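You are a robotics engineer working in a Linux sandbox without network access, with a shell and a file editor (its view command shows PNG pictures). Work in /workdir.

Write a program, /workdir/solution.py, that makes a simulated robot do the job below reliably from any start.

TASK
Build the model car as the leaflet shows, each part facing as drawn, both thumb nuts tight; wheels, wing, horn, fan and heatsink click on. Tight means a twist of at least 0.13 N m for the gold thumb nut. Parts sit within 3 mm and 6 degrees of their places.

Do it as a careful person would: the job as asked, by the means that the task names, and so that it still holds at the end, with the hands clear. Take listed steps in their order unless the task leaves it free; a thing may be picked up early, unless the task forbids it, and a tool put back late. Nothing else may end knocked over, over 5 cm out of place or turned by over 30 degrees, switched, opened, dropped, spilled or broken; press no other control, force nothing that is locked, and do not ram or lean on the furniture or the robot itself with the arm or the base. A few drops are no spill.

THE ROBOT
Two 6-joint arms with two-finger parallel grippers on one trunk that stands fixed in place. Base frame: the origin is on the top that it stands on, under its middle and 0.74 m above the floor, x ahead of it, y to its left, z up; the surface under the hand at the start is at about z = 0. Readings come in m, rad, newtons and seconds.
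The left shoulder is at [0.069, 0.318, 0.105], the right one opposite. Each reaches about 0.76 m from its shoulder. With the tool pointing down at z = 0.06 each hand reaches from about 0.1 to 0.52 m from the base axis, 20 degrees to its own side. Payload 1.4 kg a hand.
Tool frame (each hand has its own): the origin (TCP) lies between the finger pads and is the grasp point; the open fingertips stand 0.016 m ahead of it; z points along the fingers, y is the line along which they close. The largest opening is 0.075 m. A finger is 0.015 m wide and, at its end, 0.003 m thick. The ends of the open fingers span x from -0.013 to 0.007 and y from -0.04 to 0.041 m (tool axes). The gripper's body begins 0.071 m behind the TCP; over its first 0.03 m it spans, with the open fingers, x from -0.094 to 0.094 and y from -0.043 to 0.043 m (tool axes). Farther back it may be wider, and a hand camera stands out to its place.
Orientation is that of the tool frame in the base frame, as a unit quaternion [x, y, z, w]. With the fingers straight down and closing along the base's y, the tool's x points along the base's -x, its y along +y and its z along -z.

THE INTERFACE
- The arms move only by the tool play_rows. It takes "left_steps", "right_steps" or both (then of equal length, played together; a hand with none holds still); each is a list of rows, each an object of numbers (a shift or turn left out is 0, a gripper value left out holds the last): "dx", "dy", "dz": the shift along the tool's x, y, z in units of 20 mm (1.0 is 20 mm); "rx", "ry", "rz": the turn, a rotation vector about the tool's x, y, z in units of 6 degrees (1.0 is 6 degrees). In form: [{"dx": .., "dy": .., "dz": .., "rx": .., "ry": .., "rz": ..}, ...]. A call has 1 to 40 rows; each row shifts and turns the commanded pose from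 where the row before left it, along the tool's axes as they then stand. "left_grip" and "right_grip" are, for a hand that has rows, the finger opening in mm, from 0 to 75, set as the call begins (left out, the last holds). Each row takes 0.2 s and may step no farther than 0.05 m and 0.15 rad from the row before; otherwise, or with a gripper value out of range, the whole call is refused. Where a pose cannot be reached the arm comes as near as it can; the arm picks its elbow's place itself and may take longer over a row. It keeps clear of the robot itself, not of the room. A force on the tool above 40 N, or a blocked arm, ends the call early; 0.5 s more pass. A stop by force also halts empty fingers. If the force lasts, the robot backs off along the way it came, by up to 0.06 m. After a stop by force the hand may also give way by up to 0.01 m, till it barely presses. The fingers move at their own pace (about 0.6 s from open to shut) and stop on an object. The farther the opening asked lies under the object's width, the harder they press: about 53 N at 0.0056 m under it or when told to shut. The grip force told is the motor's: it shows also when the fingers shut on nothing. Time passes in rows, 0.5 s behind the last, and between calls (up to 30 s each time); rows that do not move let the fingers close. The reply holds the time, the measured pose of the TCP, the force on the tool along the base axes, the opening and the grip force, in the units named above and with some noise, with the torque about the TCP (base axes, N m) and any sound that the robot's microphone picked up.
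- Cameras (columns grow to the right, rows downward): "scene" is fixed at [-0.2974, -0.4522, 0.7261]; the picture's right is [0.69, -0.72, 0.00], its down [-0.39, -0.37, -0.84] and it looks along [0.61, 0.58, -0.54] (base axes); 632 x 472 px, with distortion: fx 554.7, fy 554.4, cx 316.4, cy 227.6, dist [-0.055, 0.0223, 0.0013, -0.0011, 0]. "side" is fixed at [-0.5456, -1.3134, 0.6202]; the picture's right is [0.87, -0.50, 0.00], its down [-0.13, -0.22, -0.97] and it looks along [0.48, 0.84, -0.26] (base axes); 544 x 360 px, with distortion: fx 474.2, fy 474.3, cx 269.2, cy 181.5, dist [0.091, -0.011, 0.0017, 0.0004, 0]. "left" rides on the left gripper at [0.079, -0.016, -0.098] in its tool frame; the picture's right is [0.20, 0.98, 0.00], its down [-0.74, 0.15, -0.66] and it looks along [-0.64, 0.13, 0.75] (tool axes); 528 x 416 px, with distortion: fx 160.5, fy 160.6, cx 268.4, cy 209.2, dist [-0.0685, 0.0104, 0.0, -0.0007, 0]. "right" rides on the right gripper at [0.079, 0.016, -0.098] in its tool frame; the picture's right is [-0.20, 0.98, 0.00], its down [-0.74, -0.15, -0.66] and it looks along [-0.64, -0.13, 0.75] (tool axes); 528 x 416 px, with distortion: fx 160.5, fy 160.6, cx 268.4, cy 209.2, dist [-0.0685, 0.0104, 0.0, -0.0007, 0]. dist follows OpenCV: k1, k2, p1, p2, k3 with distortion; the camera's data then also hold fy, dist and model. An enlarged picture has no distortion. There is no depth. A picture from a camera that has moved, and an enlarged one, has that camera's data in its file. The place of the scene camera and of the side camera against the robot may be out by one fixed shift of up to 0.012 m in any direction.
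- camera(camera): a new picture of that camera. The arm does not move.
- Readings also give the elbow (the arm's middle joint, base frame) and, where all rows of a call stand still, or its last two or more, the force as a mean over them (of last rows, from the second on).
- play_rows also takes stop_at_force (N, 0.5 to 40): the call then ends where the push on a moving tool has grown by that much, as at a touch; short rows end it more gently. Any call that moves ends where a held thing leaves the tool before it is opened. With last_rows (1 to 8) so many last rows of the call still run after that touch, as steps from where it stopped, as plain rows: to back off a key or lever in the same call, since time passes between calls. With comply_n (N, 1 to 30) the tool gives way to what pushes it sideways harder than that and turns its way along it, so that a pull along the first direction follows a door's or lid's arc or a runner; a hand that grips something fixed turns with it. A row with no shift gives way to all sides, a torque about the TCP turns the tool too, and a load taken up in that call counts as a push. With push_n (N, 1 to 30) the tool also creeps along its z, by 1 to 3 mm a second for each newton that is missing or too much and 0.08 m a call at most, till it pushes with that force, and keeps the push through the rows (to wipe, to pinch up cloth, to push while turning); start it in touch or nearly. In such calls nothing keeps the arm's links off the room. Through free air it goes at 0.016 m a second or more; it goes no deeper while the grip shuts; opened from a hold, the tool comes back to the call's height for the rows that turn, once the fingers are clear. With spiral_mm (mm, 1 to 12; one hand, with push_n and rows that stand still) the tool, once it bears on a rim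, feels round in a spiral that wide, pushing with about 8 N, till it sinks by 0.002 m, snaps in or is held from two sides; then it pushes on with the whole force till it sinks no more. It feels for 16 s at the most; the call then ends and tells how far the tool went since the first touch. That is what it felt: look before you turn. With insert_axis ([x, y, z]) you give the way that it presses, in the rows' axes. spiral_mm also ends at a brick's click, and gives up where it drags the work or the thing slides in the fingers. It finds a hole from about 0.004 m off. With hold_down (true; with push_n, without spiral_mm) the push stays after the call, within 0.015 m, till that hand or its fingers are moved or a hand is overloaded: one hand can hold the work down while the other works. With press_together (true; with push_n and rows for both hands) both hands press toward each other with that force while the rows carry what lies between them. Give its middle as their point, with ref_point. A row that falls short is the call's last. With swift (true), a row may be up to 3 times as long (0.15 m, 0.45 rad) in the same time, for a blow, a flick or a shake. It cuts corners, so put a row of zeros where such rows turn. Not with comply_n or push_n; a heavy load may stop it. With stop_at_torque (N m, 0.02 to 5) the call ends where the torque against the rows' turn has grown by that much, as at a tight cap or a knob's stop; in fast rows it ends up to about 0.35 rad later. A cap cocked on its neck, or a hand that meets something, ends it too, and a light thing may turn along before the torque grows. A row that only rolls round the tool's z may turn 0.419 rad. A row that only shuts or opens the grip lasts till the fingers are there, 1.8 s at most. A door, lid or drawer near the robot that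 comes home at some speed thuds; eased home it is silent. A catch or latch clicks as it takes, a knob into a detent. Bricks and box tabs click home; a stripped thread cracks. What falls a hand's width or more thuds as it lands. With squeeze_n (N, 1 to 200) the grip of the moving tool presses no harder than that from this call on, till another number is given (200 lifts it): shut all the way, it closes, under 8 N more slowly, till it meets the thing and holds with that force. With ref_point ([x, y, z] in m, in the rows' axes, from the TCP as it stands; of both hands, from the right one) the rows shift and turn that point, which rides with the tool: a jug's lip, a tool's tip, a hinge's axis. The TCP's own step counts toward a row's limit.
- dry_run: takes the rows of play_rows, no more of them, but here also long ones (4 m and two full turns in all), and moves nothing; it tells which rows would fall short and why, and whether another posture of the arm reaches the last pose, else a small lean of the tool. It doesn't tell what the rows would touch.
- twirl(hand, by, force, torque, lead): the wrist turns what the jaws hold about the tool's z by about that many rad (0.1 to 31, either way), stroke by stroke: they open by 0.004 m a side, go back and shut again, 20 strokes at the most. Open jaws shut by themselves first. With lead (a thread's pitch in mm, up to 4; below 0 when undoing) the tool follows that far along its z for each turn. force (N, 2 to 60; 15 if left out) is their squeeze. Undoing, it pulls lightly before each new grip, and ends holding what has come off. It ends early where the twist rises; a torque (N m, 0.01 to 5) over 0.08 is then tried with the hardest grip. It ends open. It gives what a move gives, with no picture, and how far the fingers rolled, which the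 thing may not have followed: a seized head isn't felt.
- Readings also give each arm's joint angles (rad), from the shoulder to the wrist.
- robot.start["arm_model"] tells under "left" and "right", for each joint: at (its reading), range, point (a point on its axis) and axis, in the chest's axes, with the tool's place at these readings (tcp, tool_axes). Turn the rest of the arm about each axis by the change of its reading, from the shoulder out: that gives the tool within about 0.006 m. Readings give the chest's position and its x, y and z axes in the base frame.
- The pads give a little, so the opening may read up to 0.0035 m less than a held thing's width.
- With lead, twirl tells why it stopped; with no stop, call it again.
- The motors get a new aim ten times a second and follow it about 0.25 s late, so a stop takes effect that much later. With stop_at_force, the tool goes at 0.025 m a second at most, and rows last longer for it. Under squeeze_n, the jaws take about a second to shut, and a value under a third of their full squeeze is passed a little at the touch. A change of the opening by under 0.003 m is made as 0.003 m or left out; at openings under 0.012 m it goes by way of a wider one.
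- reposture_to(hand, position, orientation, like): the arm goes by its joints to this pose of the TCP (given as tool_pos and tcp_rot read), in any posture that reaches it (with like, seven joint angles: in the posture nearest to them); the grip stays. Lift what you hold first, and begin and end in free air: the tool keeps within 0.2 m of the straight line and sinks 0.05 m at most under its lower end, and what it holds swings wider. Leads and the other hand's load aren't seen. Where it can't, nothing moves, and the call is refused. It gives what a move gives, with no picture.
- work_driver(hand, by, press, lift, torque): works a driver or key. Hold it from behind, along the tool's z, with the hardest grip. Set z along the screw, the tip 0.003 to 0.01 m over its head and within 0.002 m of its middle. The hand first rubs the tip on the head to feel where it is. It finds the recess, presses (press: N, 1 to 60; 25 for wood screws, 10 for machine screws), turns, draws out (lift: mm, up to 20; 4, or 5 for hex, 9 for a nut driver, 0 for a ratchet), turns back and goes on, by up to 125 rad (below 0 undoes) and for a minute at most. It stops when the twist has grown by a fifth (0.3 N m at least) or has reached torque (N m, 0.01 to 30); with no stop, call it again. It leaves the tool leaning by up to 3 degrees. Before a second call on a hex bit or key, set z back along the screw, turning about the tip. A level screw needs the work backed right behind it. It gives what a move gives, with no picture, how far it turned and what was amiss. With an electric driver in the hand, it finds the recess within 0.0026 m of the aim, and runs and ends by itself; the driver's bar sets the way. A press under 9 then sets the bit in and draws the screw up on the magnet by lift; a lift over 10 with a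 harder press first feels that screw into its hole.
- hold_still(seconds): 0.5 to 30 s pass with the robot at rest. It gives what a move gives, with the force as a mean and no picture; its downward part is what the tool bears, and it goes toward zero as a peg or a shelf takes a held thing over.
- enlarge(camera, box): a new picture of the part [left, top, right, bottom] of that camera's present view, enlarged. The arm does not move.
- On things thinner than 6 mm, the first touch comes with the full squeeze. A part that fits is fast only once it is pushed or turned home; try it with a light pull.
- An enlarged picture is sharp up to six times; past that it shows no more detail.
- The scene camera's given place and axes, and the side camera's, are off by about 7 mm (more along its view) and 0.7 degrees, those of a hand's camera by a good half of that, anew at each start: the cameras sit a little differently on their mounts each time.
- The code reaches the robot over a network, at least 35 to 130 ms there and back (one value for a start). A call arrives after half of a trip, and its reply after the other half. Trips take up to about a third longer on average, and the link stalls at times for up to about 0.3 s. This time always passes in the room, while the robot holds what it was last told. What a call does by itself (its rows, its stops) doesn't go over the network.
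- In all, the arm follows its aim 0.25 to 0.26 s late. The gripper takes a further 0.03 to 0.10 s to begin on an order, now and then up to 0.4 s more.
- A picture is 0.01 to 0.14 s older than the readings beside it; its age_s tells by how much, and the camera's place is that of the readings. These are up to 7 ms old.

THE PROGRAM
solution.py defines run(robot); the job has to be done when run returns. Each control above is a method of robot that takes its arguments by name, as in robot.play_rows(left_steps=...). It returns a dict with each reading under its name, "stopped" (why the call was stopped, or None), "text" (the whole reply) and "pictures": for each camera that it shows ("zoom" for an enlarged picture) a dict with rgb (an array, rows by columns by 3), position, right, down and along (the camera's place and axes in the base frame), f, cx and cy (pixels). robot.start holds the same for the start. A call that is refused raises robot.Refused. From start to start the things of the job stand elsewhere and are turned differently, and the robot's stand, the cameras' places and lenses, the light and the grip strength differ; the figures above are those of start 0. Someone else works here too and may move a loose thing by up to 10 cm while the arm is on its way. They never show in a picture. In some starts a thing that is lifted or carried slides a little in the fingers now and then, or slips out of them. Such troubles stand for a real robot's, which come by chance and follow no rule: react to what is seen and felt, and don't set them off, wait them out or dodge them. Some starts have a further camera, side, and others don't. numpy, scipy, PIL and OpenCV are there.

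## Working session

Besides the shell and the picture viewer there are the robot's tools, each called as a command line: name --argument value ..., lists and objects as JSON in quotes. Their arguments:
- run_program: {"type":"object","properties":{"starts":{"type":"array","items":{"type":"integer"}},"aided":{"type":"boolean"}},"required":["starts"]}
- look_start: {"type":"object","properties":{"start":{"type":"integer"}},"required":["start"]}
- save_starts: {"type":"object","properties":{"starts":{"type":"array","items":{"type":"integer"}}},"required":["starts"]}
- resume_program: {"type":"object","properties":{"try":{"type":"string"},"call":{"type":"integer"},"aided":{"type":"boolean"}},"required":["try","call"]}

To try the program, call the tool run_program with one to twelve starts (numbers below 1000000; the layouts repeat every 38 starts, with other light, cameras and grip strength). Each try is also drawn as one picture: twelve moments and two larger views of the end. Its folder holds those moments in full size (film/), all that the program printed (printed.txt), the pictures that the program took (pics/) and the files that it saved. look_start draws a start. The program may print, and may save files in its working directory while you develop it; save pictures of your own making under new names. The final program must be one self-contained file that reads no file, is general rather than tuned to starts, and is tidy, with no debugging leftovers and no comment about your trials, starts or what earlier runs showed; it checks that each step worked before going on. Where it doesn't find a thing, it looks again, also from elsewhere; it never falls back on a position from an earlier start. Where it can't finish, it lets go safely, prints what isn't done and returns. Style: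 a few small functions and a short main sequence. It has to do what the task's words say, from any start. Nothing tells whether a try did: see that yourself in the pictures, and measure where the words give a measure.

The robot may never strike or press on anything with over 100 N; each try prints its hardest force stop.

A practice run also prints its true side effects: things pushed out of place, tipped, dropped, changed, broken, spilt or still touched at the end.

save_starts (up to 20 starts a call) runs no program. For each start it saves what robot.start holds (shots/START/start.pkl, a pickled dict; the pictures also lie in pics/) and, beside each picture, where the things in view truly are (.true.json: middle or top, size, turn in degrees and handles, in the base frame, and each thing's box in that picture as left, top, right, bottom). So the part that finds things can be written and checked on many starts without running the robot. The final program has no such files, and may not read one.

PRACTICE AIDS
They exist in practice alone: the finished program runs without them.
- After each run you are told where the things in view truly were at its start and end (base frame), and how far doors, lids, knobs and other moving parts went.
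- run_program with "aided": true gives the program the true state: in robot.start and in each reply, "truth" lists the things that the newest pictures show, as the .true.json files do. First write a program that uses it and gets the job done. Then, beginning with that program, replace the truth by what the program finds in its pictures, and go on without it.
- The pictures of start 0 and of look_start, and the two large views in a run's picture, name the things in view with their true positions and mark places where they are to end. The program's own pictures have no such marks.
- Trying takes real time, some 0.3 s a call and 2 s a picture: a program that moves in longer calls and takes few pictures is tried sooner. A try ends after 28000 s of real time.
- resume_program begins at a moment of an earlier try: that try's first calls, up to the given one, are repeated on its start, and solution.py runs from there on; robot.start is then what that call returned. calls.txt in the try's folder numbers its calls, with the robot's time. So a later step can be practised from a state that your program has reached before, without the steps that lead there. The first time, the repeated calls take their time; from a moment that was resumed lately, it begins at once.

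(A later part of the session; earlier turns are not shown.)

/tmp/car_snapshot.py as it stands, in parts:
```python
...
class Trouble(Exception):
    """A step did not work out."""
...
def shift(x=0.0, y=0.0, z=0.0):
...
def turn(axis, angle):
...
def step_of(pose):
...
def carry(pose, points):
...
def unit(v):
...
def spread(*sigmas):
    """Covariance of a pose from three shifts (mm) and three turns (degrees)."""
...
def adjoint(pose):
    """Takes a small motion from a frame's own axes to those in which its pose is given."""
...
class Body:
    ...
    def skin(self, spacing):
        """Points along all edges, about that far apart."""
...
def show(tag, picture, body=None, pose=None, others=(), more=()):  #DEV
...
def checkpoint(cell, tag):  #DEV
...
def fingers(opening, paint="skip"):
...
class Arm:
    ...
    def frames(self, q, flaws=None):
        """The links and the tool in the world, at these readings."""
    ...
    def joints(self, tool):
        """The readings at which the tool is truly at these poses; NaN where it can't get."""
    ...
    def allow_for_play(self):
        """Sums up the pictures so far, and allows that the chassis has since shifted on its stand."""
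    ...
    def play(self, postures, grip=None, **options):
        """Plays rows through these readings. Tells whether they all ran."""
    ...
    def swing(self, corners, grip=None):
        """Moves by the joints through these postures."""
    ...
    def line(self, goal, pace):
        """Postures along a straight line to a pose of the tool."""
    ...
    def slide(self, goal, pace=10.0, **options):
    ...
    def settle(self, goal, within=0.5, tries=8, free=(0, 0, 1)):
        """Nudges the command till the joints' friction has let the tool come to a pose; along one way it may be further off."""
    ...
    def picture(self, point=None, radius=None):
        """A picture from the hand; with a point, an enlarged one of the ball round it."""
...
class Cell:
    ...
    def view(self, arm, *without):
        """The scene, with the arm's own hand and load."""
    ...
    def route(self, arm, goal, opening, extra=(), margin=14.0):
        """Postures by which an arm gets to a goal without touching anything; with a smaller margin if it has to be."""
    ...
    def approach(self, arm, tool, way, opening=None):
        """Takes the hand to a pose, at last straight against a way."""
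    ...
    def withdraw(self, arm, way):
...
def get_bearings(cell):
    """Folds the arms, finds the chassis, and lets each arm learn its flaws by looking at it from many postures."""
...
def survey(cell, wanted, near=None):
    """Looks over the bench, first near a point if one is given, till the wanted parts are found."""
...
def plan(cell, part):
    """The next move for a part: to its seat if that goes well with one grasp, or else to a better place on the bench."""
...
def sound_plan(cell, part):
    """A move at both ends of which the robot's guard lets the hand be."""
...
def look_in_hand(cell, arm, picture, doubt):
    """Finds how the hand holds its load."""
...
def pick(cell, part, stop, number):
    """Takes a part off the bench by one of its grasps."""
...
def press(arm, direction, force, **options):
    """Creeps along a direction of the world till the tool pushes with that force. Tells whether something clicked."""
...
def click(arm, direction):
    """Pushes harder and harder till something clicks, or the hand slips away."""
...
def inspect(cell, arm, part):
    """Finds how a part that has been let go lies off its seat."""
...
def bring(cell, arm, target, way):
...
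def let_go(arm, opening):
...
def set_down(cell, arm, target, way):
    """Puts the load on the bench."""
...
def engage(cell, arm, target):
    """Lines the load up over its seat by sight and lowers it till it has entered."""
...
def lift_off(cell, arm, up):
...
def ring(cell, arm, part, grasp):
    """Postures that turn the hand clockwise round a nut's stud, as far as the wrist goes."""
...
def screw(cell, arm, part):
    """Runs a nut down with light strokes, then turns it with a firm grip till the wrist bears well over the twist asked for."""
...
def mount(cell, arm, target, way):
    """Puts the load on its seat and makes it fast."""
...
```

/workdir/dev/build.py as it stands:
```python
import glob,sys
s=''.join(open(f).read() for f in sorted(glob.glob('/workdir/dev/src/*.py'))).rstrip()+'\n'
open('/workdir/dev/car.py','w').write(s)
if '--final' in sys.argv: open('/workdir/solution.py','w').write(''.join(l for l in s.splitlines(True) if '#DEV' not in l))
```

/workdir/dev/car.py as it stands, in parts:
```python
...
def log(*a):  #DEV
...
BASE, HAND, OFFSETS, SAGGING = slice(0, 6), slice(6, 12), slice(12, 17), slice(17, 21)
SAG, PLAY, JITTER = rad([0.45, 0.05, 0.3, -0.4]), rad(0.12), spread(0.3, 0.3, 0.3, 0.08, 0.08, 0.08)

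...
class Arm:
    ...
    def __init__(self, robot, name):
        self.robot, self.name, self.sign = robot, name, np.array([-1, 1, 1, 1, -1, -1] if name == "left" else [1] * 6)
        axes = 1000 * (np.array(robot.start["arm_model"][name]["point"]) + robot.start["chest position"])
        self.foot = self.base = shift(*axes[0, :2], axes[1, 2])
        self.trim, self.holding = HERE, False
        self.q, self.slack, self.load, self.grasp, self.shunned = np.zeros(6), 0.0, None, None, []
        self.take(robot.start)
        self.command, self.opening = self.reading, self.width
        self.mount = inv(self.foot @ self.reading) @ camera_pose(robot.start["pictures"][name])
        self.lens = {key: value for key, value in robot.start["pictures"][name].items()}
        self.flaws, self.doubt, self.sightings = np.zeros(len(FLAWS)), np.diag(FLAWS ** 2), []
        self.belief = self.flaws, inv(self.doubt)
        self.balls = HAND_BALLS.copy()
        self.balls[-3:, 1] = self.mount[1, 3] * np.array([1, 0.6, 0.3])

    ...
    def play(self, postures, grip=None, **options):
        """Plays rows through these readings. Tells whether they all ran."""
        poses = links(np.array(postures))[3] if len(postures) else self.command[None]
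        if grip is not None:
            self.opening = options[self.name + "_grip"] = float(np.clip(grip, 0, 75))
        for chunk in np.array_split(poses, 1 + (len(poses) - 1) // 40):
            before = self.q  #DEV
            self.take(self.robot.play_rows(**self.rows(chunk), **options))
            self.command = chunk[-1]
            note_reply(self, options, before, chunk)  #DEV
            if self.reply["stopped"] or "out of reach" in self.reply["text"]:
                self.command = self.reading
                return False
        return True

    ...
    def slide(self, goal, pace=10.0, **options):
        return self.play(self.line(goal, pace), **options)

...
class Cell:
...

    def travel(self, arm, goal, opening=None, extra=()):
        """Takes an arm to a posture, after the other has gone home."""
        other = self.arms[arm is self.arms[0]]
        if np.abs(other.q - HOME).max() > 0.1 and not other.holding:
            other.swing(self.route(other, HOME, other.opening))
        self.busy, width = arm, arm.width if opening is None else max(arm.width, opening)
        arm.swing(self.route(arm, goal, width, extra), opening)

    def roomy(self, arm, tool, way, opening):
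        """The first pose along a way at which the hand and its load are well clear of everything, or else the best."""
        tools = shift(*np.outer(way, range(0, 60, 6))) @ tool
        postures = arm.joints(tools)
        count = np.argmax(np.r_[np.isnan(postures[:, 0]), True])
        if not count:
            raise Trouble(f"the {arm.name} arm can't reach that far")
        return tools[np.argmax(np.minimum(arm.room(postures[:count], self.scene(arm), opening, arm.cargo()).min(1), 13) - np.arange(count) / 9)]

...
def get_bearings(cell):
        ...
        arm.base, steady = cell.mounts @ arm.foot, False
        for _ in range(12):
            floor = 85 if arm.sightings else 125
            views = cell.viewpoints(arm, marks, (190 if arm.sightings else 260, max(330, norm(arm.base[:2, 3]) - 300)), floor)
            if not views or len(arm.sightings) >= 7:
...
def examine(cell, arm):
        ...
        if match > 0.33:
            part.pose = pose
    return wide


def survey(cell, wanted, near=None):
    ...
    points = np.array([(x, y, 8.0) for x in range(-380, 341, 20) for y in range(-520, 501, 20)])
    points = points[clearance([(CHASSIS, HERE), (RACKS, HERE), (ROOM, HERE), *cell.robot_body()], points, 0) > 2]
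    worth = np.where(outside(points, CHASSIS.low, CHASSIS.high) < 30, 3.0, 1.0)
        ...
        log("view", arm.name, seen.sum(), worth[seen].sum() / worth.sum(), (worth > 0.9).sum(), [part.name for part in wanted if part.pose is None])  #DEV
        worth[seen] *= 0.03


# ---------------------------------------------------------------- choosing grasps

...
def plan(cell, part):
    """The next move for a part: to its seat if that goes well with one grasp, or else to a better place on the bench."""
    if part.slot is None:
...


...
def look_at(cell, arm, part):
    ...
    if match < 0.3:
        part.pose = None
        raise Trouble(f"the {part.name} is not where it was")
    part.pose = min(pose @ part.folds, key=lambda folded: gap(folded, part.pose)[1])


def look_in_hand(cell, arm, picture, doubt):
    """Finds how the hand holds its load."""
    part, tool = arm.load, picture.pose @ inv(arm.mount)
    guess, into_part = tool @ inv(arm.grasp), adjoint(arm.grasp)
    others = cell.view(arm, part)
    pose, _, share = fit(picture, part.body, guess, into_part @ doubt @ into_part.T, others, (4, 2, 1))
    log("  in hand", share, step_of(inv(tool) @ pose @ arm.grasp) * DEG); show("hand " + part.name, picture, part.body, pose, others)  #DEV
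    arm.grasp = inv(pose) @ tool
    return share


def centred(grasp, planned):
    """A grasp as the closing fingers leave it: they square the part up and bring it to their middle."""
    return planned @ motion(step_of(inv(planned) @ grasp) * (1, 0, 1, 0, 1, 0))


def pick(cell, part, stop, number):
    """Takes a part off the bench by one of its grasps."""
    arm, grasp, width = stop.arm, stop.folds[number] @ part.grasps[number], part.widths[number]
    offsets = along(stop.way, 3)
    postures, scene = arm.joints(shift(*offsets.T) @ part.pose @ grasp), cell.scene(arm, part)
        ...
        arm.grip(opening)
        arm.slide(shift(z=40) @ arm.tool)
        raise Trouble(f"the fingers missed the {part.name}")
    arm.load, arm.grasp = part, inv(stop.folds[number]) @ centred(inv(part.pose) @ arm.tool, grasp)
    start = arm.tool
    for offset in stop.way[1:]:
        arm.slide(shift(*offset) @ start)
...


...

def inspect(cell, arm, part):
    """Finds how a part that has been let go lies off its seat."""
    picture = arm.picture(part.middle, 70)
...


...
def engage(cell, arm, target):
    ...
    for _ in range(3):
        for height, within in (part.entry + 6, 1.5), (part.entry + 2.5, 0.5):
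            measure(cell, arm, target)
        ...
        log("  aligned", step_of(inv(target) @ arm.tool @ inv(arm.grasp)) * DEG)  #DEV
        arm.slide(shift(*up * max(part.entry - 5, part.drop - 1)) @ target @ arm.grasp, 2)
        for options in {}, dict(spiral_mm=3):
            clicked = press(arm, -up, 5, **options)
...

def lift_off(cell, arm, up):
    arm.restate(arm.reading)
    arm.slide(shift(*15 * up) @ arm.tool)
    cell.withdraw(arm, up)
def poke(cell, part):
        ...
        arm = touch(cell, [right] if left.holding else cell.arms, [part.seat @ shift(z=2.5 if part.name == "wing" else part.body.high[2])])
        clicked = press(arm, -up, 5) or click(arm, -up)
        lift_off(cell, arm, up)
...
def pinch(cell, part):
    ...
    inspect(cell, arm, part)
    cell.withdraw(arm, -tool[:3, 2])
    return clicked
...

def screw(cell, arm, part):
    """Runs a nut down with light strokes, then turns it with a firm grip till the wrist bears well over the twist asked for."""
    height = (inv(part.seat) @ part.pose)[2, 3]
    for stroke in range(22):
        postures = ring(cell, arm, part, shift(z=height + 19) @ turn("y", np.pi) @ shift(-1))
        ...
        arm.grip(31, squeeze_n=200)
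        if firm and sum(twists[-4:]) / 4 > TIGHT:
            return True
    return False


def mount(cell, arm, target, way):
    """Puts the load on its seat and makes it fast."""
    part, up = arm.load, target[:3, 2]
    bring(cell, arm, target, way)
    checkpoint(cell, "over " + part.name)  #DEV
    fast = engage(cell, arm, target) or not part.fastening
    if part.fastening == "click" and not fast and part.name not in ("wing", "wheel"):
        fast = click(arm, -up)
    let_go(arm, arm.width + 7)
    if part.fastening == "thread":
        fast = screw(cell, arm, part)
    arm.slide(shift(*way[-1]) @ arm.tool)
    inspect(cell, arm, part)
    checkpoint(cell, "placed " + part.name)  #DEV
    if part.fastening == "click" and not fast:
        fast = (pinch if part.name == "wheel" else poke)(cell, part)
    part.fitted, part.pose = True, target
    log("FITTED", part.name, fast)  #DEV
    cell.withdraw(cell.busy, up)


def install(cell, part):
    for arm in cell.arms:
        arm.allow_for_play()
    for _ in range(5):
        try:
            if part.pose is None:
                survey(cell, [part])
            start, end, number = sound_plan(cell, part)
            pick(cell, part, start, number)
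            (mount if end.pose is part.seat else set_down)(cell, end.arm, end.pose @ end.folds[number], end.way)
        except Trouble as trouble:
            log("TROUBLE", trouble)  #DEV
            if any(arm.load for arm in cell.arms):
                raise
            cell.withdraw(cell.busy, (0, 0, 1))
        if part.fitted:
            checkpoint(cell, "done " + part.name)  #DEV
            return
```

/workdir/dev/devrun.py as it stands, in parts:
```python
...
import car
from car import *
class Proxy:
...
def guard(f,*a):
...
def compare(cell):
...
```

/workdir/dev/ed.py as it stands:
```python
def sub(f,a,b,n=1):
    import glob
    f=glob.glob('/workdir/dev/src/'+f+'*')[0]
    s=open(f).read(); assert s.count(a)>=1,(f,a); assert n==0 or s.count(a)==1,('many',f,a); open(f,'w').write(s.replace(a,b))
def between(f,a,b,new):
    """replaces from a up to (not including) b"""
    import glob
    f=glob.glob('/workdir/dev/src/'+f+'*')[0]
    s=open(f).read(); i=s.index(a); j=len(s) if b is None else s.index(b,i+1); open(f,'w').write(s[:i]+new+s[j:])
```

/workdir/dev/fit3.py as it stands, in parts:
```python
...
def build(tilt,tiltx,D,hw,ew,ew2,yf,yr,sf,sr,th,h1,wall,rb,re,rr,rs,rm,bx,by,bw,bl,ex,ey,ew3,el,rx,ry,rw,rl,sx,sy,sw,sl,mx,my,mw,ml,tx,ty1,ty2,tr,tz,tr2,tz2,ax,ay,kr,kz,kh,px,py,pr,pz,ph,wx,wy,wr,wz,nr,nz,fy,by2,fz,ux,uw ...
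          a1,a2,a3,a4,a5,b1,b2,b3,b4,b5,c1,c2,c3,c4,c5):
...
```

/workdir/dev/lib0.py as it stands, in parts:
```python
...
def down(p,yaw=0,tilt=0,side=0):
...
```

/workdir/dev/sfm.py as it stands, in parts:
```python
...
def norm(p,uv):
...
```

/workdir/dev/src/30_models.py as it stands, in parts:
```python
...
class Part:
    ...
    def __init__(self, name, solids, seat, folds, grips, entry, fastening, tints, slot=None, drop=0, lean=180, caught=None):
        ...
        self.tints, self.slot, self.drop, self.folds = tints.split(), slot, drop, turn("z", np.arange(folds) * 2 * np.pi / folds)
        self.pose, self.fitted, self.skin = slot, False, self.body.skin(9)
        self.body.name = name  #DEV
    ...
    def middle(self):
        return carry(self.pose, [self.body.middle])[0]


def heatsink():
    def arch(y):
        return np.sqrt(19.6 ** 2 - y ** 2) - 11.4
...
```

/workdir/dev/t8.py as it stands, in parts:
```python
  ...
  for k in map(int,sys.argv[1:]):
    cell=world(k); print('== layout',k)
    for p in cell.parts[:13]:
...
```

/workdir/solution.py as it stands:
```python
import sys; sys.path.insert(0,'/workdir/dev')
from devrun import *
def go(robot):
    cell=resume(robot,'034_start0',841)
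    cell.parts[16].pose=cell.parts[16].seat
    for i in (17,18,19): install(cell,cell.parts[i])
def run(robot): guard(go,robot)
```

```bash
cd /workdir; export OMP_NUM_THREADS=1; cat > /tmp/e.py <<'E'
import sys; sys.path.insert(0,'/workdir/dev')
from ed import *
sub('50','''        return self.play(self.line(goal, pace), **options)''','''        postures = self.line(goal, pace)
        return self.play(postures + DRAG * np.clip((postures[-1] - self.q) / 0.004, -1, 1), **options)''')
sub('50','SAG, PLAY, JITTER =','DRAG = np.array([2, 6, 4.5, 5, 3.5, 3]) / 1000  # how far friction keeps each joint behind its command\nSAG, PLAY, JITTER =')
sub('50','''            if self.reply["stopped"] or "out of reach" in self.reply["text"]:
                self.command = self.reading
                return False
        return True''','''            halted = self.reply["stopped"] or "out of reach" in self.reply["text"]
            if halted:
                self.command = self.reading
            if self.load and self.width < self.held / 2:
                part, self.load = self.load, None
                part.lose(self.tool[:3, 3])
                raise Trouble(f"the {part.name} has slipped out of the fingers")
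            if halted:
                return False
        return True''')
sub('50','self.trim, self.holding = HERE, False','self.trim, self.holding, self.held = HERE, False, 0.0')
sub('30','self.pose, self.fitted, self.skin = slot, False, self.body.skin(9)','self.pose, self.lost_at, self.skin = slot, None, self.body.skin(9)\n        self.placed = self.fast = self.fitted = False')
sub('30','''        return carry(self.pose, [self.body.middle])[0]
''','''        return carry(self.pose, [self.body.middle])[0]

    def lose(self, place):
        self.pose, self.lost_at, self.placed = None, place, False
''')
between('60','    def travel(','    def roomy','''    def make_way(self, arm):
        """Sends the other arm home, unless it holds the car down."""
        other = self.arms[arm is self.arms[0]]
        if np.abs(other.q - HOME).max() > 0.1 and not other.holding:
            other.swing(self.route(other, HOME, other.opening))

    def travel(self, arm, goal, opening=None, extra=()):
        self.make_way(arm)
        self.busy, width = arm, arm.width if opening is None else max(arm.width, opening)
        arm.swing(self.route(arm, goal, width, extra), opening)

''')
sub('80','''    for _ in range(12):
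        start, end, number = plan(cell, part)
''','''    for _ in range(6):
        start, end, number = plan(cell, part)
        cell.make_way(start.arm)
''')
sub('70','(RACKS, HERE), (ROOM, HERE)','(RACKS, HERE), (ROD_RACK, HERE), (ROOM, HERE)')
sub('90','''        part.pose = None
        raise Trouble(f"the {part.name} is not where''','''        part.lose(part.middle)
        raise Trouble(f"the {part.name} is not where''')
between('90','def look_in_hand','def centred','''def look_in_hand(cell, arm, picture, doubt):
    """Finds how the hand holds its load; if that isn't as it was, the load may have slid between the fingers."""
    part, tool, into_part = arm.load, picture.pose @ inv(arm.mount), adjoint(arm.grasp)
    others = cell.view(arm, part)

    def trial(slip, doubt):
        return fit(picture, part.body, tool @ slip @ inv(arm.grasp), into_part @ doubt @ into_part.T, others, (4, 2, 1))[::2]

    pose, share = trial(HERE, doubt)
    if share < 0.6:
        slips = [shift(x, 0, z) @ turn("y", rad(angle)) for x in (-4, 0, 4) for z in (-4, 0, 4, 8) for angle in (-10, 0, 10)]
        slid = max((trial(slip, spread(3, 0.3, 3, 0.5, 6, 0.5)) for slip in slips), key=lambda result: result[1])
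        log("  slid?", share, slid[1], step_of(inv(tool) @ slid[0] @ arm.grasp) * DEG)  #DEV
        pose, share = slid if slid[1] > max(0.45, share + 0.15) else (pose, share)
    log("  in hand", share, step_of(inv(tool) @ pose @ arm.grasp) * DEG); show("hand " + part.name, picture, part.body, pose, others)  #DEV
    if share > 0.3:
        arm.grasp = inv(pose) @ tool


''')
sub('90','''        arm.slide(shift(z=40) @ arm.tool)
''','''        arm.slide(shift(*stop.way[1]) @ arm.tool)
        arm.shunned.append(stop.tools[number])
''')
sub('90','    start = arm.tool\n    for offset in stop.way[1:]','    start, arm.held, part.placed = arm.tool, arm.width, False\n    for offset in stop.way[1:]')
sub('90','''        for height, within in (part.entry + 6, 1.5), (part.entry + 2.5, 0.5):''','''        for height, within in (part.entry + 6, 1.5), (part.entry + 2, 0.5):''')
sub('90','''        arm.slide(shift(*up * max(part.entry - 5, part.drop - 1)) @ target @ arm.grasp, 2)
''','''        arm.slide(shift(*up * (part.entry - 1.5)) @ target @ arm.grasp, 2)
        arm.settle(shift(*up * (part.entry - 1.5)) @ target @ arm.grasp, 0.7, 3, up)
        log("  entering", step_of(inv(target) @ arm.tool @ inv(arm.grasp)) * DEG)  #DEV
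        arm.slide(shift(*up * max(part.entry - 7, part.drop - 1)) @ target @ arm.grasp, 2)
''')
sub('90','''    part.pose = pose
    return step_of(inv(seat) @ pose)''','''    if share < 0.25:
        part.lose(part.middle)
        raise Trouble(f"the {part.name} is not on its seat")
    part.pose = pose
    return step_of(inv(seat) @ pose)''')
sub('90','''        lift_off(cell, arm, up)
        inspect(cell, arm, part)
''','''        lift_off(cell, arm, up)
''')
sub('90','clicked = press(arm, -up, 5) or click(arm, -up)','clicked = press(arm, -up, 5) or (click(arm, -up) if part.fastening else press(arm, -up, 10))')
sub('90','''    inspect(cell, arm, part)
    cell.withdraw(arm, -tool[:3, 2])''','''    cell.withdraw(arm, -tool[:3, 2])''')
sub('90','''def screw(cell, arm, part):''','''def screw(cell, part):''')
sub('90','''    height = (inv(part.seat) @ part.pose)[2, 3]
''','''    arm, height = cell.busy, (inv(part.seat) @ part.pose)[2, 3]
    start = ring(cell, arm, part, shift(z=height + 19) @ turn("y", np.pi) @ shift(-1))[0]
    cell.approach(arm, arm.frames(start)[3], UP, 31)
''')
sub('90','''        if firm and sum(twists[-4:]) / 4 > TIGHT:
            return True
    return False''','''        tight = firm and sum(twists[-4:]) / 4 > TIGHT
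        if tight:
            break
    lift_off(cell, arm, UP)
    return tight''')
between('90','def mount(',None,'''def mount(cell, arm, target, way):
    """Puts the load on its seat, and clicks it in if that can be done without letting go."""
    part, up = arm.load, target[:3, 2]
    bring(cell, arm, target, way)
    checkpoint(cell, "over " + part.name)  #DEV
    part.fast = engage(cell, arm, target)
    if part.fastening == "click" and not part.fast:
        part.fast = click(arm, -up)
    let_go(arm, arm.width + 7)
    part.placed = True
    arm.slide(shift(*way[-1]) @ arm.tool)
    checkpoint(cell, "placed " + part.name)  #DEV


def secure(cell, part):
    """Checks a part that has been put on its seat; presses, pinches or screws it home if it isn't yet."""
    off = np.zeros(6) if part.fast else inspect(cell, cell.busy, part)
    astray, tilt = norm(off[:2]), np.degrees(norm(off[3:5]))
    if astray > 3.5 or off[2] > part.entry + 1.5 or tilt > 14:
        part.placed = False
        raise Trouble(f"the {part.name} has missed its seat")
    if part.fast or (not part.fastening and off[2] < (6 if part.thin else 2) and tilt < 4):
        part.fitted, part.pose = True, min(part.seat @ part.folds, key=lambda folded: gap(folded, part.pose)[1])
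        cell.withdraw(cell.busy, part.seat[:3, 2])
        log("FITTED", part.name)  #DEV
    else:
        part.fast = dict(thread=screw, pinch=pinch).get(part.fastening, poke)(cell, part)


def advance(cell, part):
    """Takes the next step that a part needs."""
    holder = next((arm for arm in cell.arms if arm.load), None)
    if holder:
        end = plan_held(cell, holder, part.mishaps < 2)
        (mount if end.pose is part.seat else set_down)(cell, holder, end.pose @ end.folds[0], end.way)
    elif part.pose is None:
        survey(cell, [part], part.lost_at)
    elif part.placed:
        secure(cell, part)
    else:
        pick(cell, part, *sound_plan(cell, part))


def install(cell, part):
    for arm in cell.arms:
        arm.allow_for_play()
    for _ in range(24):
        try:
            advance(cell, part)
        except Trouble as trouble:
            log("TROUBLE", trouble); checkpoint(cell, "trouble")  #DEV
            print(trouble)
            part.mishaps += 1
        if part.fitted:
            checkpoint(cell, "done " + part.name)  #DEV
            return
    raise Trouble(f"the {part.name} can't be fitted")
''')
E
cat /tmp/t8.txt | grep -c layout
```

```text
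13
```

```bash
cd /workdir; export OMP_NUM_THREADS=1; python3 - <<'E'
s=open('/tmp/e.py').read()
i=s.index('def advance(cell, part):'); j=s.index("''')",i)
s=s[:i]+'''def move(cell, part):
    """Carries a part to its seat or to a better place; if that fails twice, back to where it lay."""
    start, end, number = sound_plan(cell, part)
    arm = start.arm
    pick(cell, part, start, number)
    for stop in end, end, start:
        target = stop.pose @ stop.folds[number]
        try:
            if stop.pose is part.seat:
                return mount(cell, arm, target, stop.way)
            return set_down(cell, arm, shift(*stop.way[-2]) @ target, stop.way[-1] - stop.way[-2])
        except Trouble as trouble:
            if not arm.load or stop is start:
                raise
            log("TROUBLE", trouble); checkpoint(cell, "trouble")  #DEV
            print(trouble)
            arm.shunned.append(stop.tools[number])


def unload(cell):
    """Lowers what a hand still holds till it rests on something, and lets go."""
    for arm in cell.arms:
        for _ in range(20):
            if arm.load and np.isnan(arm.joints(shift(z=-12) @ arm.tool)).any() or arm.load and not arm.slide(shift(z=-12) @ arm.tool, stop_at_force=6):
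                break
        if arm.load:
            part = arm.load
            let_go(arm, arm.width + 12)
            part.lose(part.middle)


def install(cell, part):
    """Takes the steps that a part needs, one after the other, till it is seen or heard to be fitted."""
    for arm in cell.arms:
        arm.allow_for_play()
    for _ in range(12):
        try:
            if part.pose is None:
                survey(cell, [part], part.lost_at)
            (secure if part.placed else move)(cell, part)
        except Trouble as trouble:
            log("TROUBLE", trouble); checkpoint(cell, "trouble")  #DEV
            print(trouble)
            unload(cell)
        if part.fitted:
            checkpoint(cell, "done " + part.name)  #DEV
            return True
    return False


def run(robot):
    cell = Cell(robot)
    try:
        get_bearings(cell)
        survey(cell, cell.parts)
        checkpoint(cell, "survey")  #DEV
        for part in cell.parts:
            if not install(cell, part):
                break
    except Trouble as trouble:
        print(trouble)
    for arm in cell.arms:
        cell.make_way(arm)
    missing = [part.name for part in cell.parts if not part.fitted]
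    print("Not fitted: " + ", ".join(missing) if missing else "The car is built.")
'''+s[j:]
s+='''
sub('90','def set_down(cell, arm, target, way):','def set_down(cell, arm, target, rise):')
sub('90','    bring(cell, arm, target, way)\\n    arm.slide(shift(z=4)','    bring(cell, arm, target, rise)\\n    arm.slide(shift(z=4)')
sub('90','    let_go(arm, arm.width + 12)\\n    arm.slide(shift(*way[-1]) @ arm.tool)','    let_go(arm, arm.width + 12)\\n    arm.slide(shift(*rise) @ arm.tool)')
sub('90','def bring(cell, arm, target, way):','def bring(cell, arm, target, rise):')
sub('90','shift(*way[-1]) @ target @ arm.grasp, unit(way[-1]))','shift(*rise) @ target @ arm.grasp, unit(rise))')
sub('90','def mount(cell, arm, target, way):','def mount(cell, arm, target, rise):')
sub('90','    bring(cell, arm, target, way)\\n    checkpoint','    bring(cell, arm, target, rise)\\n    checkpoint')
sub('90','    arm.slide(shift(*way[-1]) @ arm.tool)\\n    checkpoint','    arm.slide(shift(*rise) @ arm.tool)\\n    checkpoint')
sub('90','mount(cell, arm, target, stop.way)','mount(cell, arm, target, stop.way[-1])')
sub('90','racked and part.body.high[0] < 7','racked and part.thin')
sub('30','self.caught = caught or entry - min(4, entry / 3)','self.caught, self.thin = caught or entry - min(4, entry / 3), self.body.high[0] < 7')
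sub('30','8, "click", "lime")','8, "poke", "lime")')
sub('30','15, "click", "dark",','15, "pinch", "dark",')
sub('70','''+"'''"+'''        worth[seen] *= 0.03
'''+"''','''"+'''        worth[seen] *= 0.03
    if any(part.pose is None for part in wanted[:1]):
        raise Trouble(f"the {wanted[0].name} is nowhere to be seen")
'''+"'''"+''')
'''
open('/tmp/e.py','w').write(s)
E
cp -r dev/src /tmp/src_bak; python3 /tmp/e.py && python3 dev/build.py; grep -c layout /tmp/t8.txt; grep "layout\|TROUBLE" /tmp/t8.txt | tr '\n' ' ' | sed 's/== layout/\n/g; s/TROUBLE no grasp takes the//g; s/to its seat//g'
```

```text
19

 0 
 1  bumper  
 2  heatsink   bumper  
 3 
 4  speed controller   fan   heatsink  
 5  battery  
 6 
 7  receiver   horn  
 8  bumper   wing  
 9  receiver   bumper  
 10  receiver   speed controller   thumb nut  
 11 
 12  battery  
 13  horn  
 14  heatsink  
 15  motor  
 16 
 17  servo  
 18 
```

```bash
cd /workdir; export OMP_NUM_THREADS=1; cat >> dev/devrun.py <<'E'
def full(robot,first=0,cell=None):
    if cell is None:
        cell=Cell(Proxy(robot)); get_bearings(cell); checkpoint(cell,'bearings')
        try: survey(cell,cell.parts)
        except Trouble as t: log('TROUBLE',t)
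        compare(cell); checkpoint(cell,'survey')
    for p in cell.parts[first:]:
        if not p.fitted and not install(cell,p): log('GIVEUP',p.name); break
    for arm in cell.arms: cell.make_way(arm)
    log('END',sum(p.fitted for p in cell.parts),[p.name for p in cell.parts if not p.fitted][:1])
E
cat > dev/full <<'E'
#!/bin/bash
# freezes the present build for a batch and writes a wrapper that runs it whole
cd /workdir; python3 dev/build.py; d=/tmp/frozen/$(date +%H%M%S); mkdir -p $d; cp dev/car.py dev/devrun.py $d; sed -i "s#sys.path.insert(0,'/workdir/dev')#sys.path.append('/workdir/dev')#" $d/devrun.py
cat > solution.py <<F
import sys; sys.path.insert(0,'$d')
from devrun import *
def run(robot): guard(full,robot)
F
E
chmod +x dev/full; cat > dev/sm <<'E'
#!/bin/bash
# sm first last : troubles and the end of these runs
for n in $(seq $1 ${2:-$1}); do d=$(ls -d /workdir/runs/$(printf %03d $n)_*); echo "== $(basename $d) fitted $(grep -c FITTED $d/log.txt) $(tail -1 $d/log.txt | cut -c1-100)"
grep "TROUBLE\|GIVEUP\|Error\|MISSING\|REFUSED\|stopped in\|NOTE.*left the\|out of reach" $d/log.txt | grep -v "sank and bears" | sed 's/  */ /g; s/ t[0-9]* c[0-9]*\]/]/; s/TROUBLE //' | cut -c1-${W:-110} | uniq -f1 | head -${N:-8}; done
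E
chmod +x dev/sm; dev/full; python3 -m pyflakes dev/car.py 2>/dev/null | head
```

```text
(no output)
```

run_program --starts '[3,6,11,16]'

```text
start 3: the program ran to its end; ended at 2134 s after 1379 calls; force stops 0; side effects: none; picture: runs/036_start3/film.png
truly, at the start (base frame, m): car motor middle [0.164, -0.159, 0.022], turned 29.0 degrees; steering servo middle [0.299, -0.022, 0.017], turned 84.0 degrees; yellow receiver middle [0.443, 0.379, 0.009], turned 71.0 degrees; green speed controller middle [0.081, 0.133, 0.012], turned 83.0 degrees; hardcase battery middle [0.23, -0.308, 0.012], turned -1.0 degrees; battery strap middle [0.245, -0.07, 0.012], turned -90.0 degrees; front bumper middle [0.332, 0.314, 0.008], turned 12.0 degrees; body post middle [0.475, 0.29, 0.04], turned -90.0 degrees; body post middle [0.475, 0.24, 0.04], turned -90.0 degrees; aerial tube middle [0.474, 0.187, 0.061], turned -90.0 degrees; motor heatsink middle [0.466, -0.259, 0.009], turned -58.0 degrees; steering horn middle [0.548, 0.321, 0.006], turned 118.0 degrees; cooling fan middle [0.521, 0.373, 0.006], turned 112.0 degrees; gold thumb nut middle [0.274, 0.122, 0.007], turned 160.0 degrees; gold thumb nut middle [0.323, 0.124, 0.007], turned -104.0 degrees; rear wing middle [0.232, -0.425, 0.011], turned -63.0 degrees
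truly, at the end (base frame, m): car motor middle [0.384, -0.197, 0.055], turned -90.0 degrees; steering servo middle [0.425, -0.004, 0.048], turned -90.0 degrees; yellow receiver middle [0.421, -0.057, 0.042], turned -91.0 degrees; green speed controller middle [0.421, -0.113, 0.045], turned 90.0 degrees; hardcase battery middle [0.362, -0.078, 0.045], turned 90.0 degrees; battery strap middle [0.245, -0.07, 0.012], turned -90.0 degrees; front bumper middle [0.332, 0.314, 0.008], turned 12.0 degrees; body post middle [0.475, 0.29, 0.04], turned -90.0 degrees; body post middle [0.475, 0.24, 0.04], turned -90.0 degrees; aerial tube middle [0.474, 0.187, 0.061], turned -90.0 degrees; motor heatsink middle [0.466, -0.259, 0.009], turned -58.0 degrees; steering horn middle [0.445, 0.009, 0.046], turned 97.0 degrees; cooling fan middle [0.421, -0.113, 0.059], turned 0.0 degrees; gold thumb nut middle [0.274, 0.122, 0.007], turned 160.0 degrees; gold thumb nut middle [0.323, 0.124, 0.007], turned -104.0 degrees; rear wing middle [0.232, -0.425, 0.011], turned -63.0 degrees
the horn is not on its seat
the horn is nowhere to be seen
the horn is nowhere to be seen
the horn is nowhere to be seen
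the horn is nowhere to be seen
the horn is nowhere to be seen
the horn is nowhere to be seen
the horn is nowhere to be seen

start 6: the program ran to its end; ended at 244 s after 176 calls; force stops 0; side effects: none; picture: runs/036_start6/film.png
truly, at the start (base frame, m): car motor middle [0.153, -0.189, 0.022], turned -46.0 degrees; steering servo middle [0.275, 0.366, 0.017], turned 27.0 degrees; yellow receiver middle [0.259, 0.449, 0.009], turned -137.0 degrees; green speed controller middle [0.224, 0.562, 0.012], turned 137.0 degrees; hardcase battery middle [0.117, 0.114, 0.012], turned 148.0 degrees; battery strap middle [0.245, 0.13, 0.012], turned -90.0 degrees; front bumper middle [0.368, 0.427, 0.008], turned -163.0 degrees; body post middle [0.475, 0.49, 0.04], turned -90.0 degrees; body post middle [0.475, 0.44, 0.04], turned -90.0 degrees; aerial tube middle [0.474, 0.387, 0.061], turned -90.0 degrees; motor heatsink middle [0.491, -0.321, 0.009], turned -113.0 degrees; steering horn middle [0.236, 0.257, 0.006], turned -95.0 degrees; gold thumb nut middle [0.322, 0.559, 0.007], turned 40.0 degrees; gold thumb nut middle [0.611, 0.402, 0.007], turned 10.0 degrees; rear wing middle [0.294, -0.056, 0.011], turned 180.0 degrees; car wheel middle [0.44, -0.161, 0.034], turned -90.0 degrees
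truly, at the end (base frame, m): car motor middle [0.153, -0.189, 0.022], turned -46.0 degrees; steering servo middle [0.421, 0.198, 0.05], turned -90.0 degrees; yellow receiver middle [0.421, 0.144, 0.042], turned 90.0 degrees; green speed controller middle [0.224, 0.562, 0.012], turned 137.0 degrees; hardcase battery middle [0.117, 0.114, 0.012], turned 148.0 degrees; battery strap middle [0.245, 0.13, 0.012], turned -90.0 degrees; front bumper middle [0.368, 0.427, 0.008], turned -163.0 degrees; body post middle [0.475, 0.49, 0.04], turned -90.0 degrees; body post middle [0.475, 0.44, 0.04], turned -90.0 degrees; aerial tube middle [0.474, 0.387, 0.061], turned -90.0 degrees; motor heatsink middle [0.491, -0.321, 0.009], turned -113.0 degrees; steering horn middle [0.236, 0.257, 0.006], turned -95.0 degrees; cooling fan middle [0.382, 0.326, 0.006], turned 42.0 degrees; gold thumb nut middle [0.322, 0.559, 0.007], turned 40.0 degrees; gold thumb nut middle [0.611, 0.402, 0.007], turned 10.0 degrees; rear wing middle [0.294, -0.056, 0.011], turned 180.0 degrees
the receiver has missed its seat
no grasp takes the receiver to its seat
no grasp takes the receiver to its seat
no grasp takes the receiver to its seat
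no grasp takes the receiver to its seat
no grasp takes the receiver to its seat
no grasp takes the receiver to its seat
no grasp takes the receiver to its seat
no grasp takes the receiver to its seat
no grasp takes the receiver to its seat
no grasp takes the receiver to its seat

start 11: the program ran to its end; ended at 269 s after 204 calls; force stops 0; side effects: none; picture: runs/036_start11/film.png
truly, at the start (base frame, m): car motor middle [0.308, -0.015, 0.022], turned -70.0 degrees; steering servo middle [0.181, 0.365, 0.017], turned 88.0 degrees; yellow receiver middle [0.105, 0.472, 0.009], turned 164.0 degrees; green speed controller middle [0.328, 0.5, 0.012], turned 98.0 degrees; hardcase battery middle [0.142, 0.13, 0.012], turned 77.0 degrees; battery strap middle [0.245, 0.23, 0.012], turned -90.0 degrees; front bumper middle [0.398, 0.483, 0.008], turned 10.0 degrees; body post middle [0.475, 0.59, 0.04], turned -90.0 degrees; body post middle [0.475, 0.54, 0.04], turned -90.0 degrees; aerial tube middle [0.474, 0.487, 0.061], turned -90.0 degrees; motor heatsink middle [0.153, -0.036, 0.009], turned 82.0 degrees; steering horn middle [0.204, 0.599, 0.006], turned -154.0 degrees; cooling fan middle [0.557, 0.568, 0.006], turned -76.0 degrees; gold thumb nut middle [0.281, 0.564, 0.007], turned -101.0 degrees; gold thumb nut middle [0.306, 0.291, 0.007], turned -117.0 degrees; rear wing middle [0.204, -0.168, 0.011], turned 138.0 degrees
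truly, at the end (base frame, m): car motor middle [0.308, -0.015, 0.022], turned -70.0 degrees; steering servo middle [0.421, 0.298, 0.05], turned -91.0 degrees; yellow receiver middle [0.421, 0.244, 0.042], turned 89.0 degrees; green speed controller middle [0.328, 0.5, 0.012], turned 98.0 degrees; hardcase battery middle [0.142, 0.13, 0.012], turned 77.0 degrees; battery strap middle [0.245, 0.23, 0.012], turned -90.0 degrees; front bumper middle [0.398, 0.483, 0.008], turned 10.0 degrees; body post middle [0.475, 0.59, 0.04], turned -90.0 degrees; body post middle [0.475, 0.54, 0.04], turned -90.0 degrees; aerial tube middle [0.474, 0.487, 0.061], turned -90.0 degrees; motor heatsink middle [0.153, -0.036, 0.009], turned 82.0 degrees; steering horn middle [0.204, 0.599, 0.006], turned -154.0 degrees; cooling fan middle [0.557, 0.568, 0.006], turned -76.0 degrees; gold thumb nut middle [0.281, 0.564, 0.007], turned -101.0 degrees; gold thumb nut middle [0.306, 0.291, 0.007], turned -117.0 degrees; rear wing middle [0.204, -0.168, 0.011], turned 138.0 degrees
the receiver has missed its seat
no grasp takes the receiver to its seat
no grasp takes the receiver to its seat
no grasp takes the receiver to its seat
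no grasp takes the receiver to its seat
no grasp takes the receiver to its seat
no grasp takes the receiver to its seat
no grasp takes the receiver to its seat
no grasp takes the receiver to its seat
no grasp takes the receiver to its seat
no grasp takes the receiver to its seat

start 16: the program ran to its end; ended at 274 s after 206 calls; force stops 0; side effects: none; picture: runs/036_start16/film.png
truly, at the start (base frame, m): car motor middle [0.116, -0.129, 0.022], turned -81.0 degrees; steering servo middle [0.347, 0.423, 0.017], turned -49.0 degrees; yellow receiver middle [0.243, 0.322, 0.009], turned -161.0 degrees; green speed controller middle [0.536, 0.573, 0.012], turned -65.0 degrees; hardcase battery middle [0.188, -0.003, 0.012], turned 26.0 degrees; battery strap middle [0.245, 0.13, 0.012], turned -90.0 degrees; front bumper middle [0.262, 0.536, 0.008], turned -173.0 degrees; body post middle [0.475, 0.49, 0.04], turned -90.0 degrees; body post middle [0.475, 0.44, 0.04], turned -90.0 degrees; aerial tube middle [0.474, 0.387, 0.061], turned -90.0 degrees; motor heatsink middle [0.403, -0.295, 0.009], turned 123.0 degrees; steering horn middle [0.304, 0.032, 0.006], turned 115.0 degrees; cooling fan middle [0.179, 0.167, 0.006], turned -179.0 degrees; gold thumb nut middle [0.192, 0.273, 0.007], turned -136.0 degrees; gold thumb nut middle [0.293, 0.189, 0.007], turned 167.0 degrees; rear wing middle [0.256, -0.189, 0.011], turned -8.0 degrees
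truly, at the end (base frame, m): car motor middle [0.116, -0.129, 0.022], turned -81.0 degrees; steering servo middle [0.421, 0.198, 0.05], turned -90.0 degrees; yellow receiver middle [0.421, 0.144, 0.042], turned 90.0 degrees; green speed controller middle [0.421, 0.088, 0.045], turned -90.0 degrees; hardcase battery middle [0.188, -0.003, 0.012], turned 26.0 degrees; battery strap middle [0.245, 0.13, 0.012], turned -90.0 degrees; front bumper middle [0.262, 0.536, 0.008], turned -173.0 degrees; body post middle [0.475, 0.49, 0.04], turned -90.0 degrees; body post middle [0.475, 0.44, 0.04], turned -90.0 degrees; aerial tube middle [0.474, 0.387, 0.061], turned -90.0 degrees; motor heatsink middle [0.403, -0.295, 0.009], turned 123.0 degrees; cooling fan middle [0.179, 0.167, 0.006], turned -179.0 degrees; gold thumb nut middle [0.192, 0.273, 0.007], turned -136.0 degrees; gold thumb nut middle [0.293, 0.189, 0.007], turned 167.0 degrees; rear wing middle [0.256, -0.189, 0.011], turned -8.0 degrees; car wheel middle [0.44, -0.161, 0.034], turned -90.0 degrees
no grasp takes the motor to its seat
no grasp takes the motor to its seat
no grasp takes the motor to its seat
no grasp takes the motor to its seat
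no grasp takes the motor to its seat
no grasp takes the motor to its seat
no grasp takes the motor to its seat
no grasp takes the motor to its seat
no grasp takes the motor to its seat
no grasp takes the motor to its seat
no grasp takes the motor to its seat
no grasp takes the motor to its seat
```

```bash
cd /workdir; dev/sm 36 39; grep "layout\|TROUBLE" /tmp/t8.txt | tr '\n' ' ' | sed 's/== layout/\n/g; s/TROUBLE no grasp takes the//g; s/to its seat//g' | tail -20
```

```text
==  fitted /workdir/runs/036_start11:0
/workdir/runs/036_start16:0
/workdir/runs/036_start3:0
/workdir/runs/036_start6/log.txt:1 
/workdir/runs/036_start6/log.txt:[174] the receiver has missed its seat
/workdir/runs/036_start6/log.txt:[174] no grasp takes the receiver to its seat
/workdir/runs/036_start6/log.txt:[174] GIVEUP receiver
==  fitted  
==  fitted  
==  fitted  
 18  thumb nut  
 19  thumb nut  
 20 
 21 
 22  bumper  
 23  speed controller  
 24  horn   heatsink  
 25  fan   bumper  
 26  speed controller  
 27  bumper  
 28 
 29  speed controller   bumper  
 30  heatsink   thumb nut  
 31  receiver   bumper   thumb nut  
 32 
 33  heatsink  
 34  horn  
 35  thumb nut  
 36  servo   heatsink  
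 37 basename: extra operand ‘/workdir/runs/036_start3’
Try 'basename --help' for more information.
grep: /workdir/runs/036_start11: Is a directory
grep: /workdir/runs/036_start16: Is a directory
grep: /workdir/runs/036_start3: Is a directory
tail: option used in invalid context -- 1
grep: /workdir/runs/036_start11: Is a directory
grep: /workdir/runs/036_start16: Is a directory
grep: /workdir/runs/036_start3: Is a directory
ls: cannot access '/workdir/runs/037_*': No such file or directory
basename: missing operand
Try 'basename --help' for more information.
grep: /log.txt: No such file or directory
tail: cannot open '/log.txt' for reading: No such file or directory
grep: /log.txt: No such file or directory
ls: cannot access '/workdir/runs/038_*': No such file or directory
basename: missing operand
Try 'basename --help' for more information.
grep: /log.txt: No such file or directory
tail: cannot open '/log.txt' for reading: No such file or directory
grep: /log.txt: No such file or directory
ls: cannot access '/workdir/runs/039_*': No such file or directory
basename: missing operand
Try 'basename --help' for more information.
grep: /log.txt: No such file or directory
tail: cannot open '/log.txt' for reading: No such file or directory
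grep: /log.txt: No such file or directory
```

```bash
cd /workdir; cat > dev/sm <<'E'
#!/bin/bash
# sm batch : troubles and the end of these runs
for d in /workdir/runs/$1*; do echo "== $(basename $d) fitted $(grep -c FITTED $d/log.txt) $(tail -1 $d/log.txt | cut -c1-100)"
grep "TROUBLE\|GIVEUP\|Error\|MISSING\|REFUSED\|stopped in\|NOTE.*left the\|out of reach" $d/log.txt | grep -v "sank and bears" | sed 's/  */ /g; s/ t[0-9]* c[0-9]*\]/]/; s/TROUBLE //' | cut -c1-${W:-110} | uniq -f1 | head -${N:-8}; done
E
sed -i 's/^from car import \*/from car import *\ncar.print=lambda *a:None/' dev/devrun.py; dev/sm 036; X="look " N=45 dev/lg 036_start3;  X="look " N=45 dev/lg 036_start6 | tail -12
```

```text
== 036_start11 fitted 1 [204 t268 c61] END 1 ['receiver']
[202] the receiver has missed its seat
[202] no grasp takes the receiver to its seat
[202] GIVEUP receiver
== 036_start16 fitted 3 [206 t274 c81] END 3 ['motor']
[204] no grasp takes the motor to its seat
[204] GIVEUP motor
== 036_start3 fitted 6 [1379 t2133 c178] END 6 ['horn']
[460] the horn is not on its seat
[538] NOTE right None ["right hand out of reach, approached as far as the arm can: row 7 (row 7: the arm can't
[539] NOTE right None ['right hand out of reach, approached as far as the arm can: row 2 (row 2: joint 4 at it
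[540] NOTE right None ['right hand out of reach, approached as far as the arm can: row 1 (row 1: joint 4 at it
[561] the horn is nowhere to be seen
[562] NOTE right None ['right hand out of reach, approached as far as the arm can: row 1 (row 1: joint 4 at it
[606] the horn is nowhere to be seen
[607] NOTE right None ['right hand out of reach, approached as far as the arm can: row 1 (row 1: joint 4 at it
== 036_start6 fitted 1 [176 t243 c52] END 1 ['receiver']
[174] the receiver has missed its seat
[174] no grasp takes the receiver to its seat
[174] GIVEUP receiver
[4] chassis 0.5 [369.38 -76.22 -4.88 -0.41 0.02 -0.36]
[7] fingers left 0.5 [-1.59 2.18 4.94 0.07 -0.09 -0.24]
[26] mounts [387.7 -69.63 0. 0. 0. -0.36]
[26] flaws left [-20.74 -1.31 -1.57 0.14 -1. -0.24 -0.82 -0.28 -0.84 0.28 0.38 -0.04 0.12 0.23 -0.7 0.66 -2.21 -0.07 0.04 0.16 0.03]
[31] fingers right 0.55 [3.85 -0.55 1.49 -0.02 0.06 -0.15]
[50] mounts [390.76 -70.73 0. 0. 0. -0.36]
[50] flaws right [3.25 3.66 -3.94 -0.08 -1.07 -0.37 -1.36 -0.14 -0.65 0.17 -0.17 -0.07 0.4 -0.11 1.9 -0.41 -2.38 0.06 0.02 0.08 0.02]
[98] plan servo left total 6.48 [-241.85 101.95] way [0. 0. 40.] width 40 tilt 24.0 awk 0.27 0.99 0.79
[111] gripped 39.1 of 40 opening 64 near [0. 0. 31.43] [0.48 0.28 -0.74]
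[113] slid? 0.44 0.45 [0.94 -0.03 -1.92 -0.06 0.05 0.1 ]
[113] in hand 0.44 [0.76 0.04 -1.65 0.05 0.21 0.11]
[118] pressed 3 {} moved [-0.13 0.33 -1.59] F [0.6, 0.5, 5.2]
[121] plan servo right total 2.46 seat way [0. 0. 40.] width 40 tilt 12.0 awk 0.6 0.48 1.37
[134] gripped 39.1 of 40 opening 64 near [0. 0. 25.71] [-0.01 -0.92 -1.35]
[136] in hand 0.75 [0.78 -0.23 -1.11 -0.15 1.84 0.04]
[140] in hand 0.65 [0.07 -0.01 -0.36 -0.13 0.17 0.12]
[143] in hand 0.67 [-0.23 0.03 0.36 0.07 0.17 -0.13]
[152] aligned [1.12 1.06 10.69 0.19 -0.19 -0. ]
[156] entering [0.35 -0.68 7.95 -0.21 -0.16 -0.08]
[158] pressed 5 {} moved [0.04 0.02 -0.91] F [6.0, 5.6, 5.2]
[160] in hand 0.68 [0.09 -0. -0.14 0. 0.62 -0.08]
[160] pushed [-0.22 0.12 0.15 0.17 0.41 -0.05]
[164] INSPECT servo 0.71 [0.95 0.12 -0.74 0.32 -0.59 0.16]
[165] FITTED servo
[165] plan receiver left total 5.62 seat way [0. 0. 40.] width 26 tilt 36.0 awk 2.25 0.73 2.64
[178] gripped 25.1 of 26 opening 50 near [0. 0. 14.29] [-0.12 0.26 -1.83]
[180] in hand 0.68 [0.08 -0.16 -0.32 0.02 0.18 0.1 ]
[183] in hand 0.66 [0.38 -0.32 -0.91 -0.5 0.14 -0.41]
[186] in hand 0.7 [0.04 0.06 -0.09 0.05 -0.13 -0.14]
[195] aligned [0.53 -0.28 8.7 -0.21 -0.15 -0.02]
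[196] entering [0.41 -0.17 6.31 -0.07 0.03 -0.07]
[198] pressed 5 {} moved [-0.44 -0.29 -0.1 ] F [1.5, -0.5, 4.0]
[200] in hand 0.69 [0.45 -0. 0.24 -0.2 -1.22 0.07]
[200] pushed [0.54 -0.96 3.1 1.42 0.36 0.17]
[204] INSPECT receiver 0.76 [-0.56 -1.24 0.98 -1.03 2.57 1.77]
[205] FITTED receiver
[205] plan speed controller right total 3.75 seat way [0. 0. 40.] width 40 tilt 0.0 awk 1.63 0.57 1.55
[218] gripped 39.0 of 40 opening 64 near [0. 0. 17.14] [0.57 1.2 0.07]
[220] in hand 0.65 [0.25 -0.2 -1.36 0. 0.36 0.08]
[223] slid? 0.57 0.58 [0.19 0.04 -0.13 -0.29 -0.3 -0.06]
[223] in hand 0.57 [0.17 0.04 -0.07 -0.24 -0.32 -0.05]
[225] slid? 0.58 0.59 [0.03 -0.01 -0.1 -0.12 0.06 -0.05]
[225] in hand 0.58 [-0.01 -0.02 -0.05 -0.11 0.08 -0.04]
[232] aligned [-0.04 -0.2 9.34 -0.23 0.08 -0.12]
[233] entering [-0.56 -0.43 5.74 -0.23 0.08 -0.17]
[174] TROUBLE no grasp takes the receiver to its seat
[174] TROUBLE no grasp takes the receiver to its seat
[174] TROUBLE no grasp takes the receiver to its seat
[174] TROUBLE no grasp takes the receiver to its seat
[174] TROUBLE no grasp takes the receiver to its seat
[174] TROUBLE no grasp takes the receiver to its seat
[174] TROUBLE no grasp takes the receiver to its seat
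[174] TROUBLE no grasp takes the receiver to its seat
[174] TROUBLE no grasp takes the receiver to its seat
[174] TROUBLE no grasp takes the receiver to its seat
[174] GIVEUP receiver
[176] END 1 ['receiver']
```

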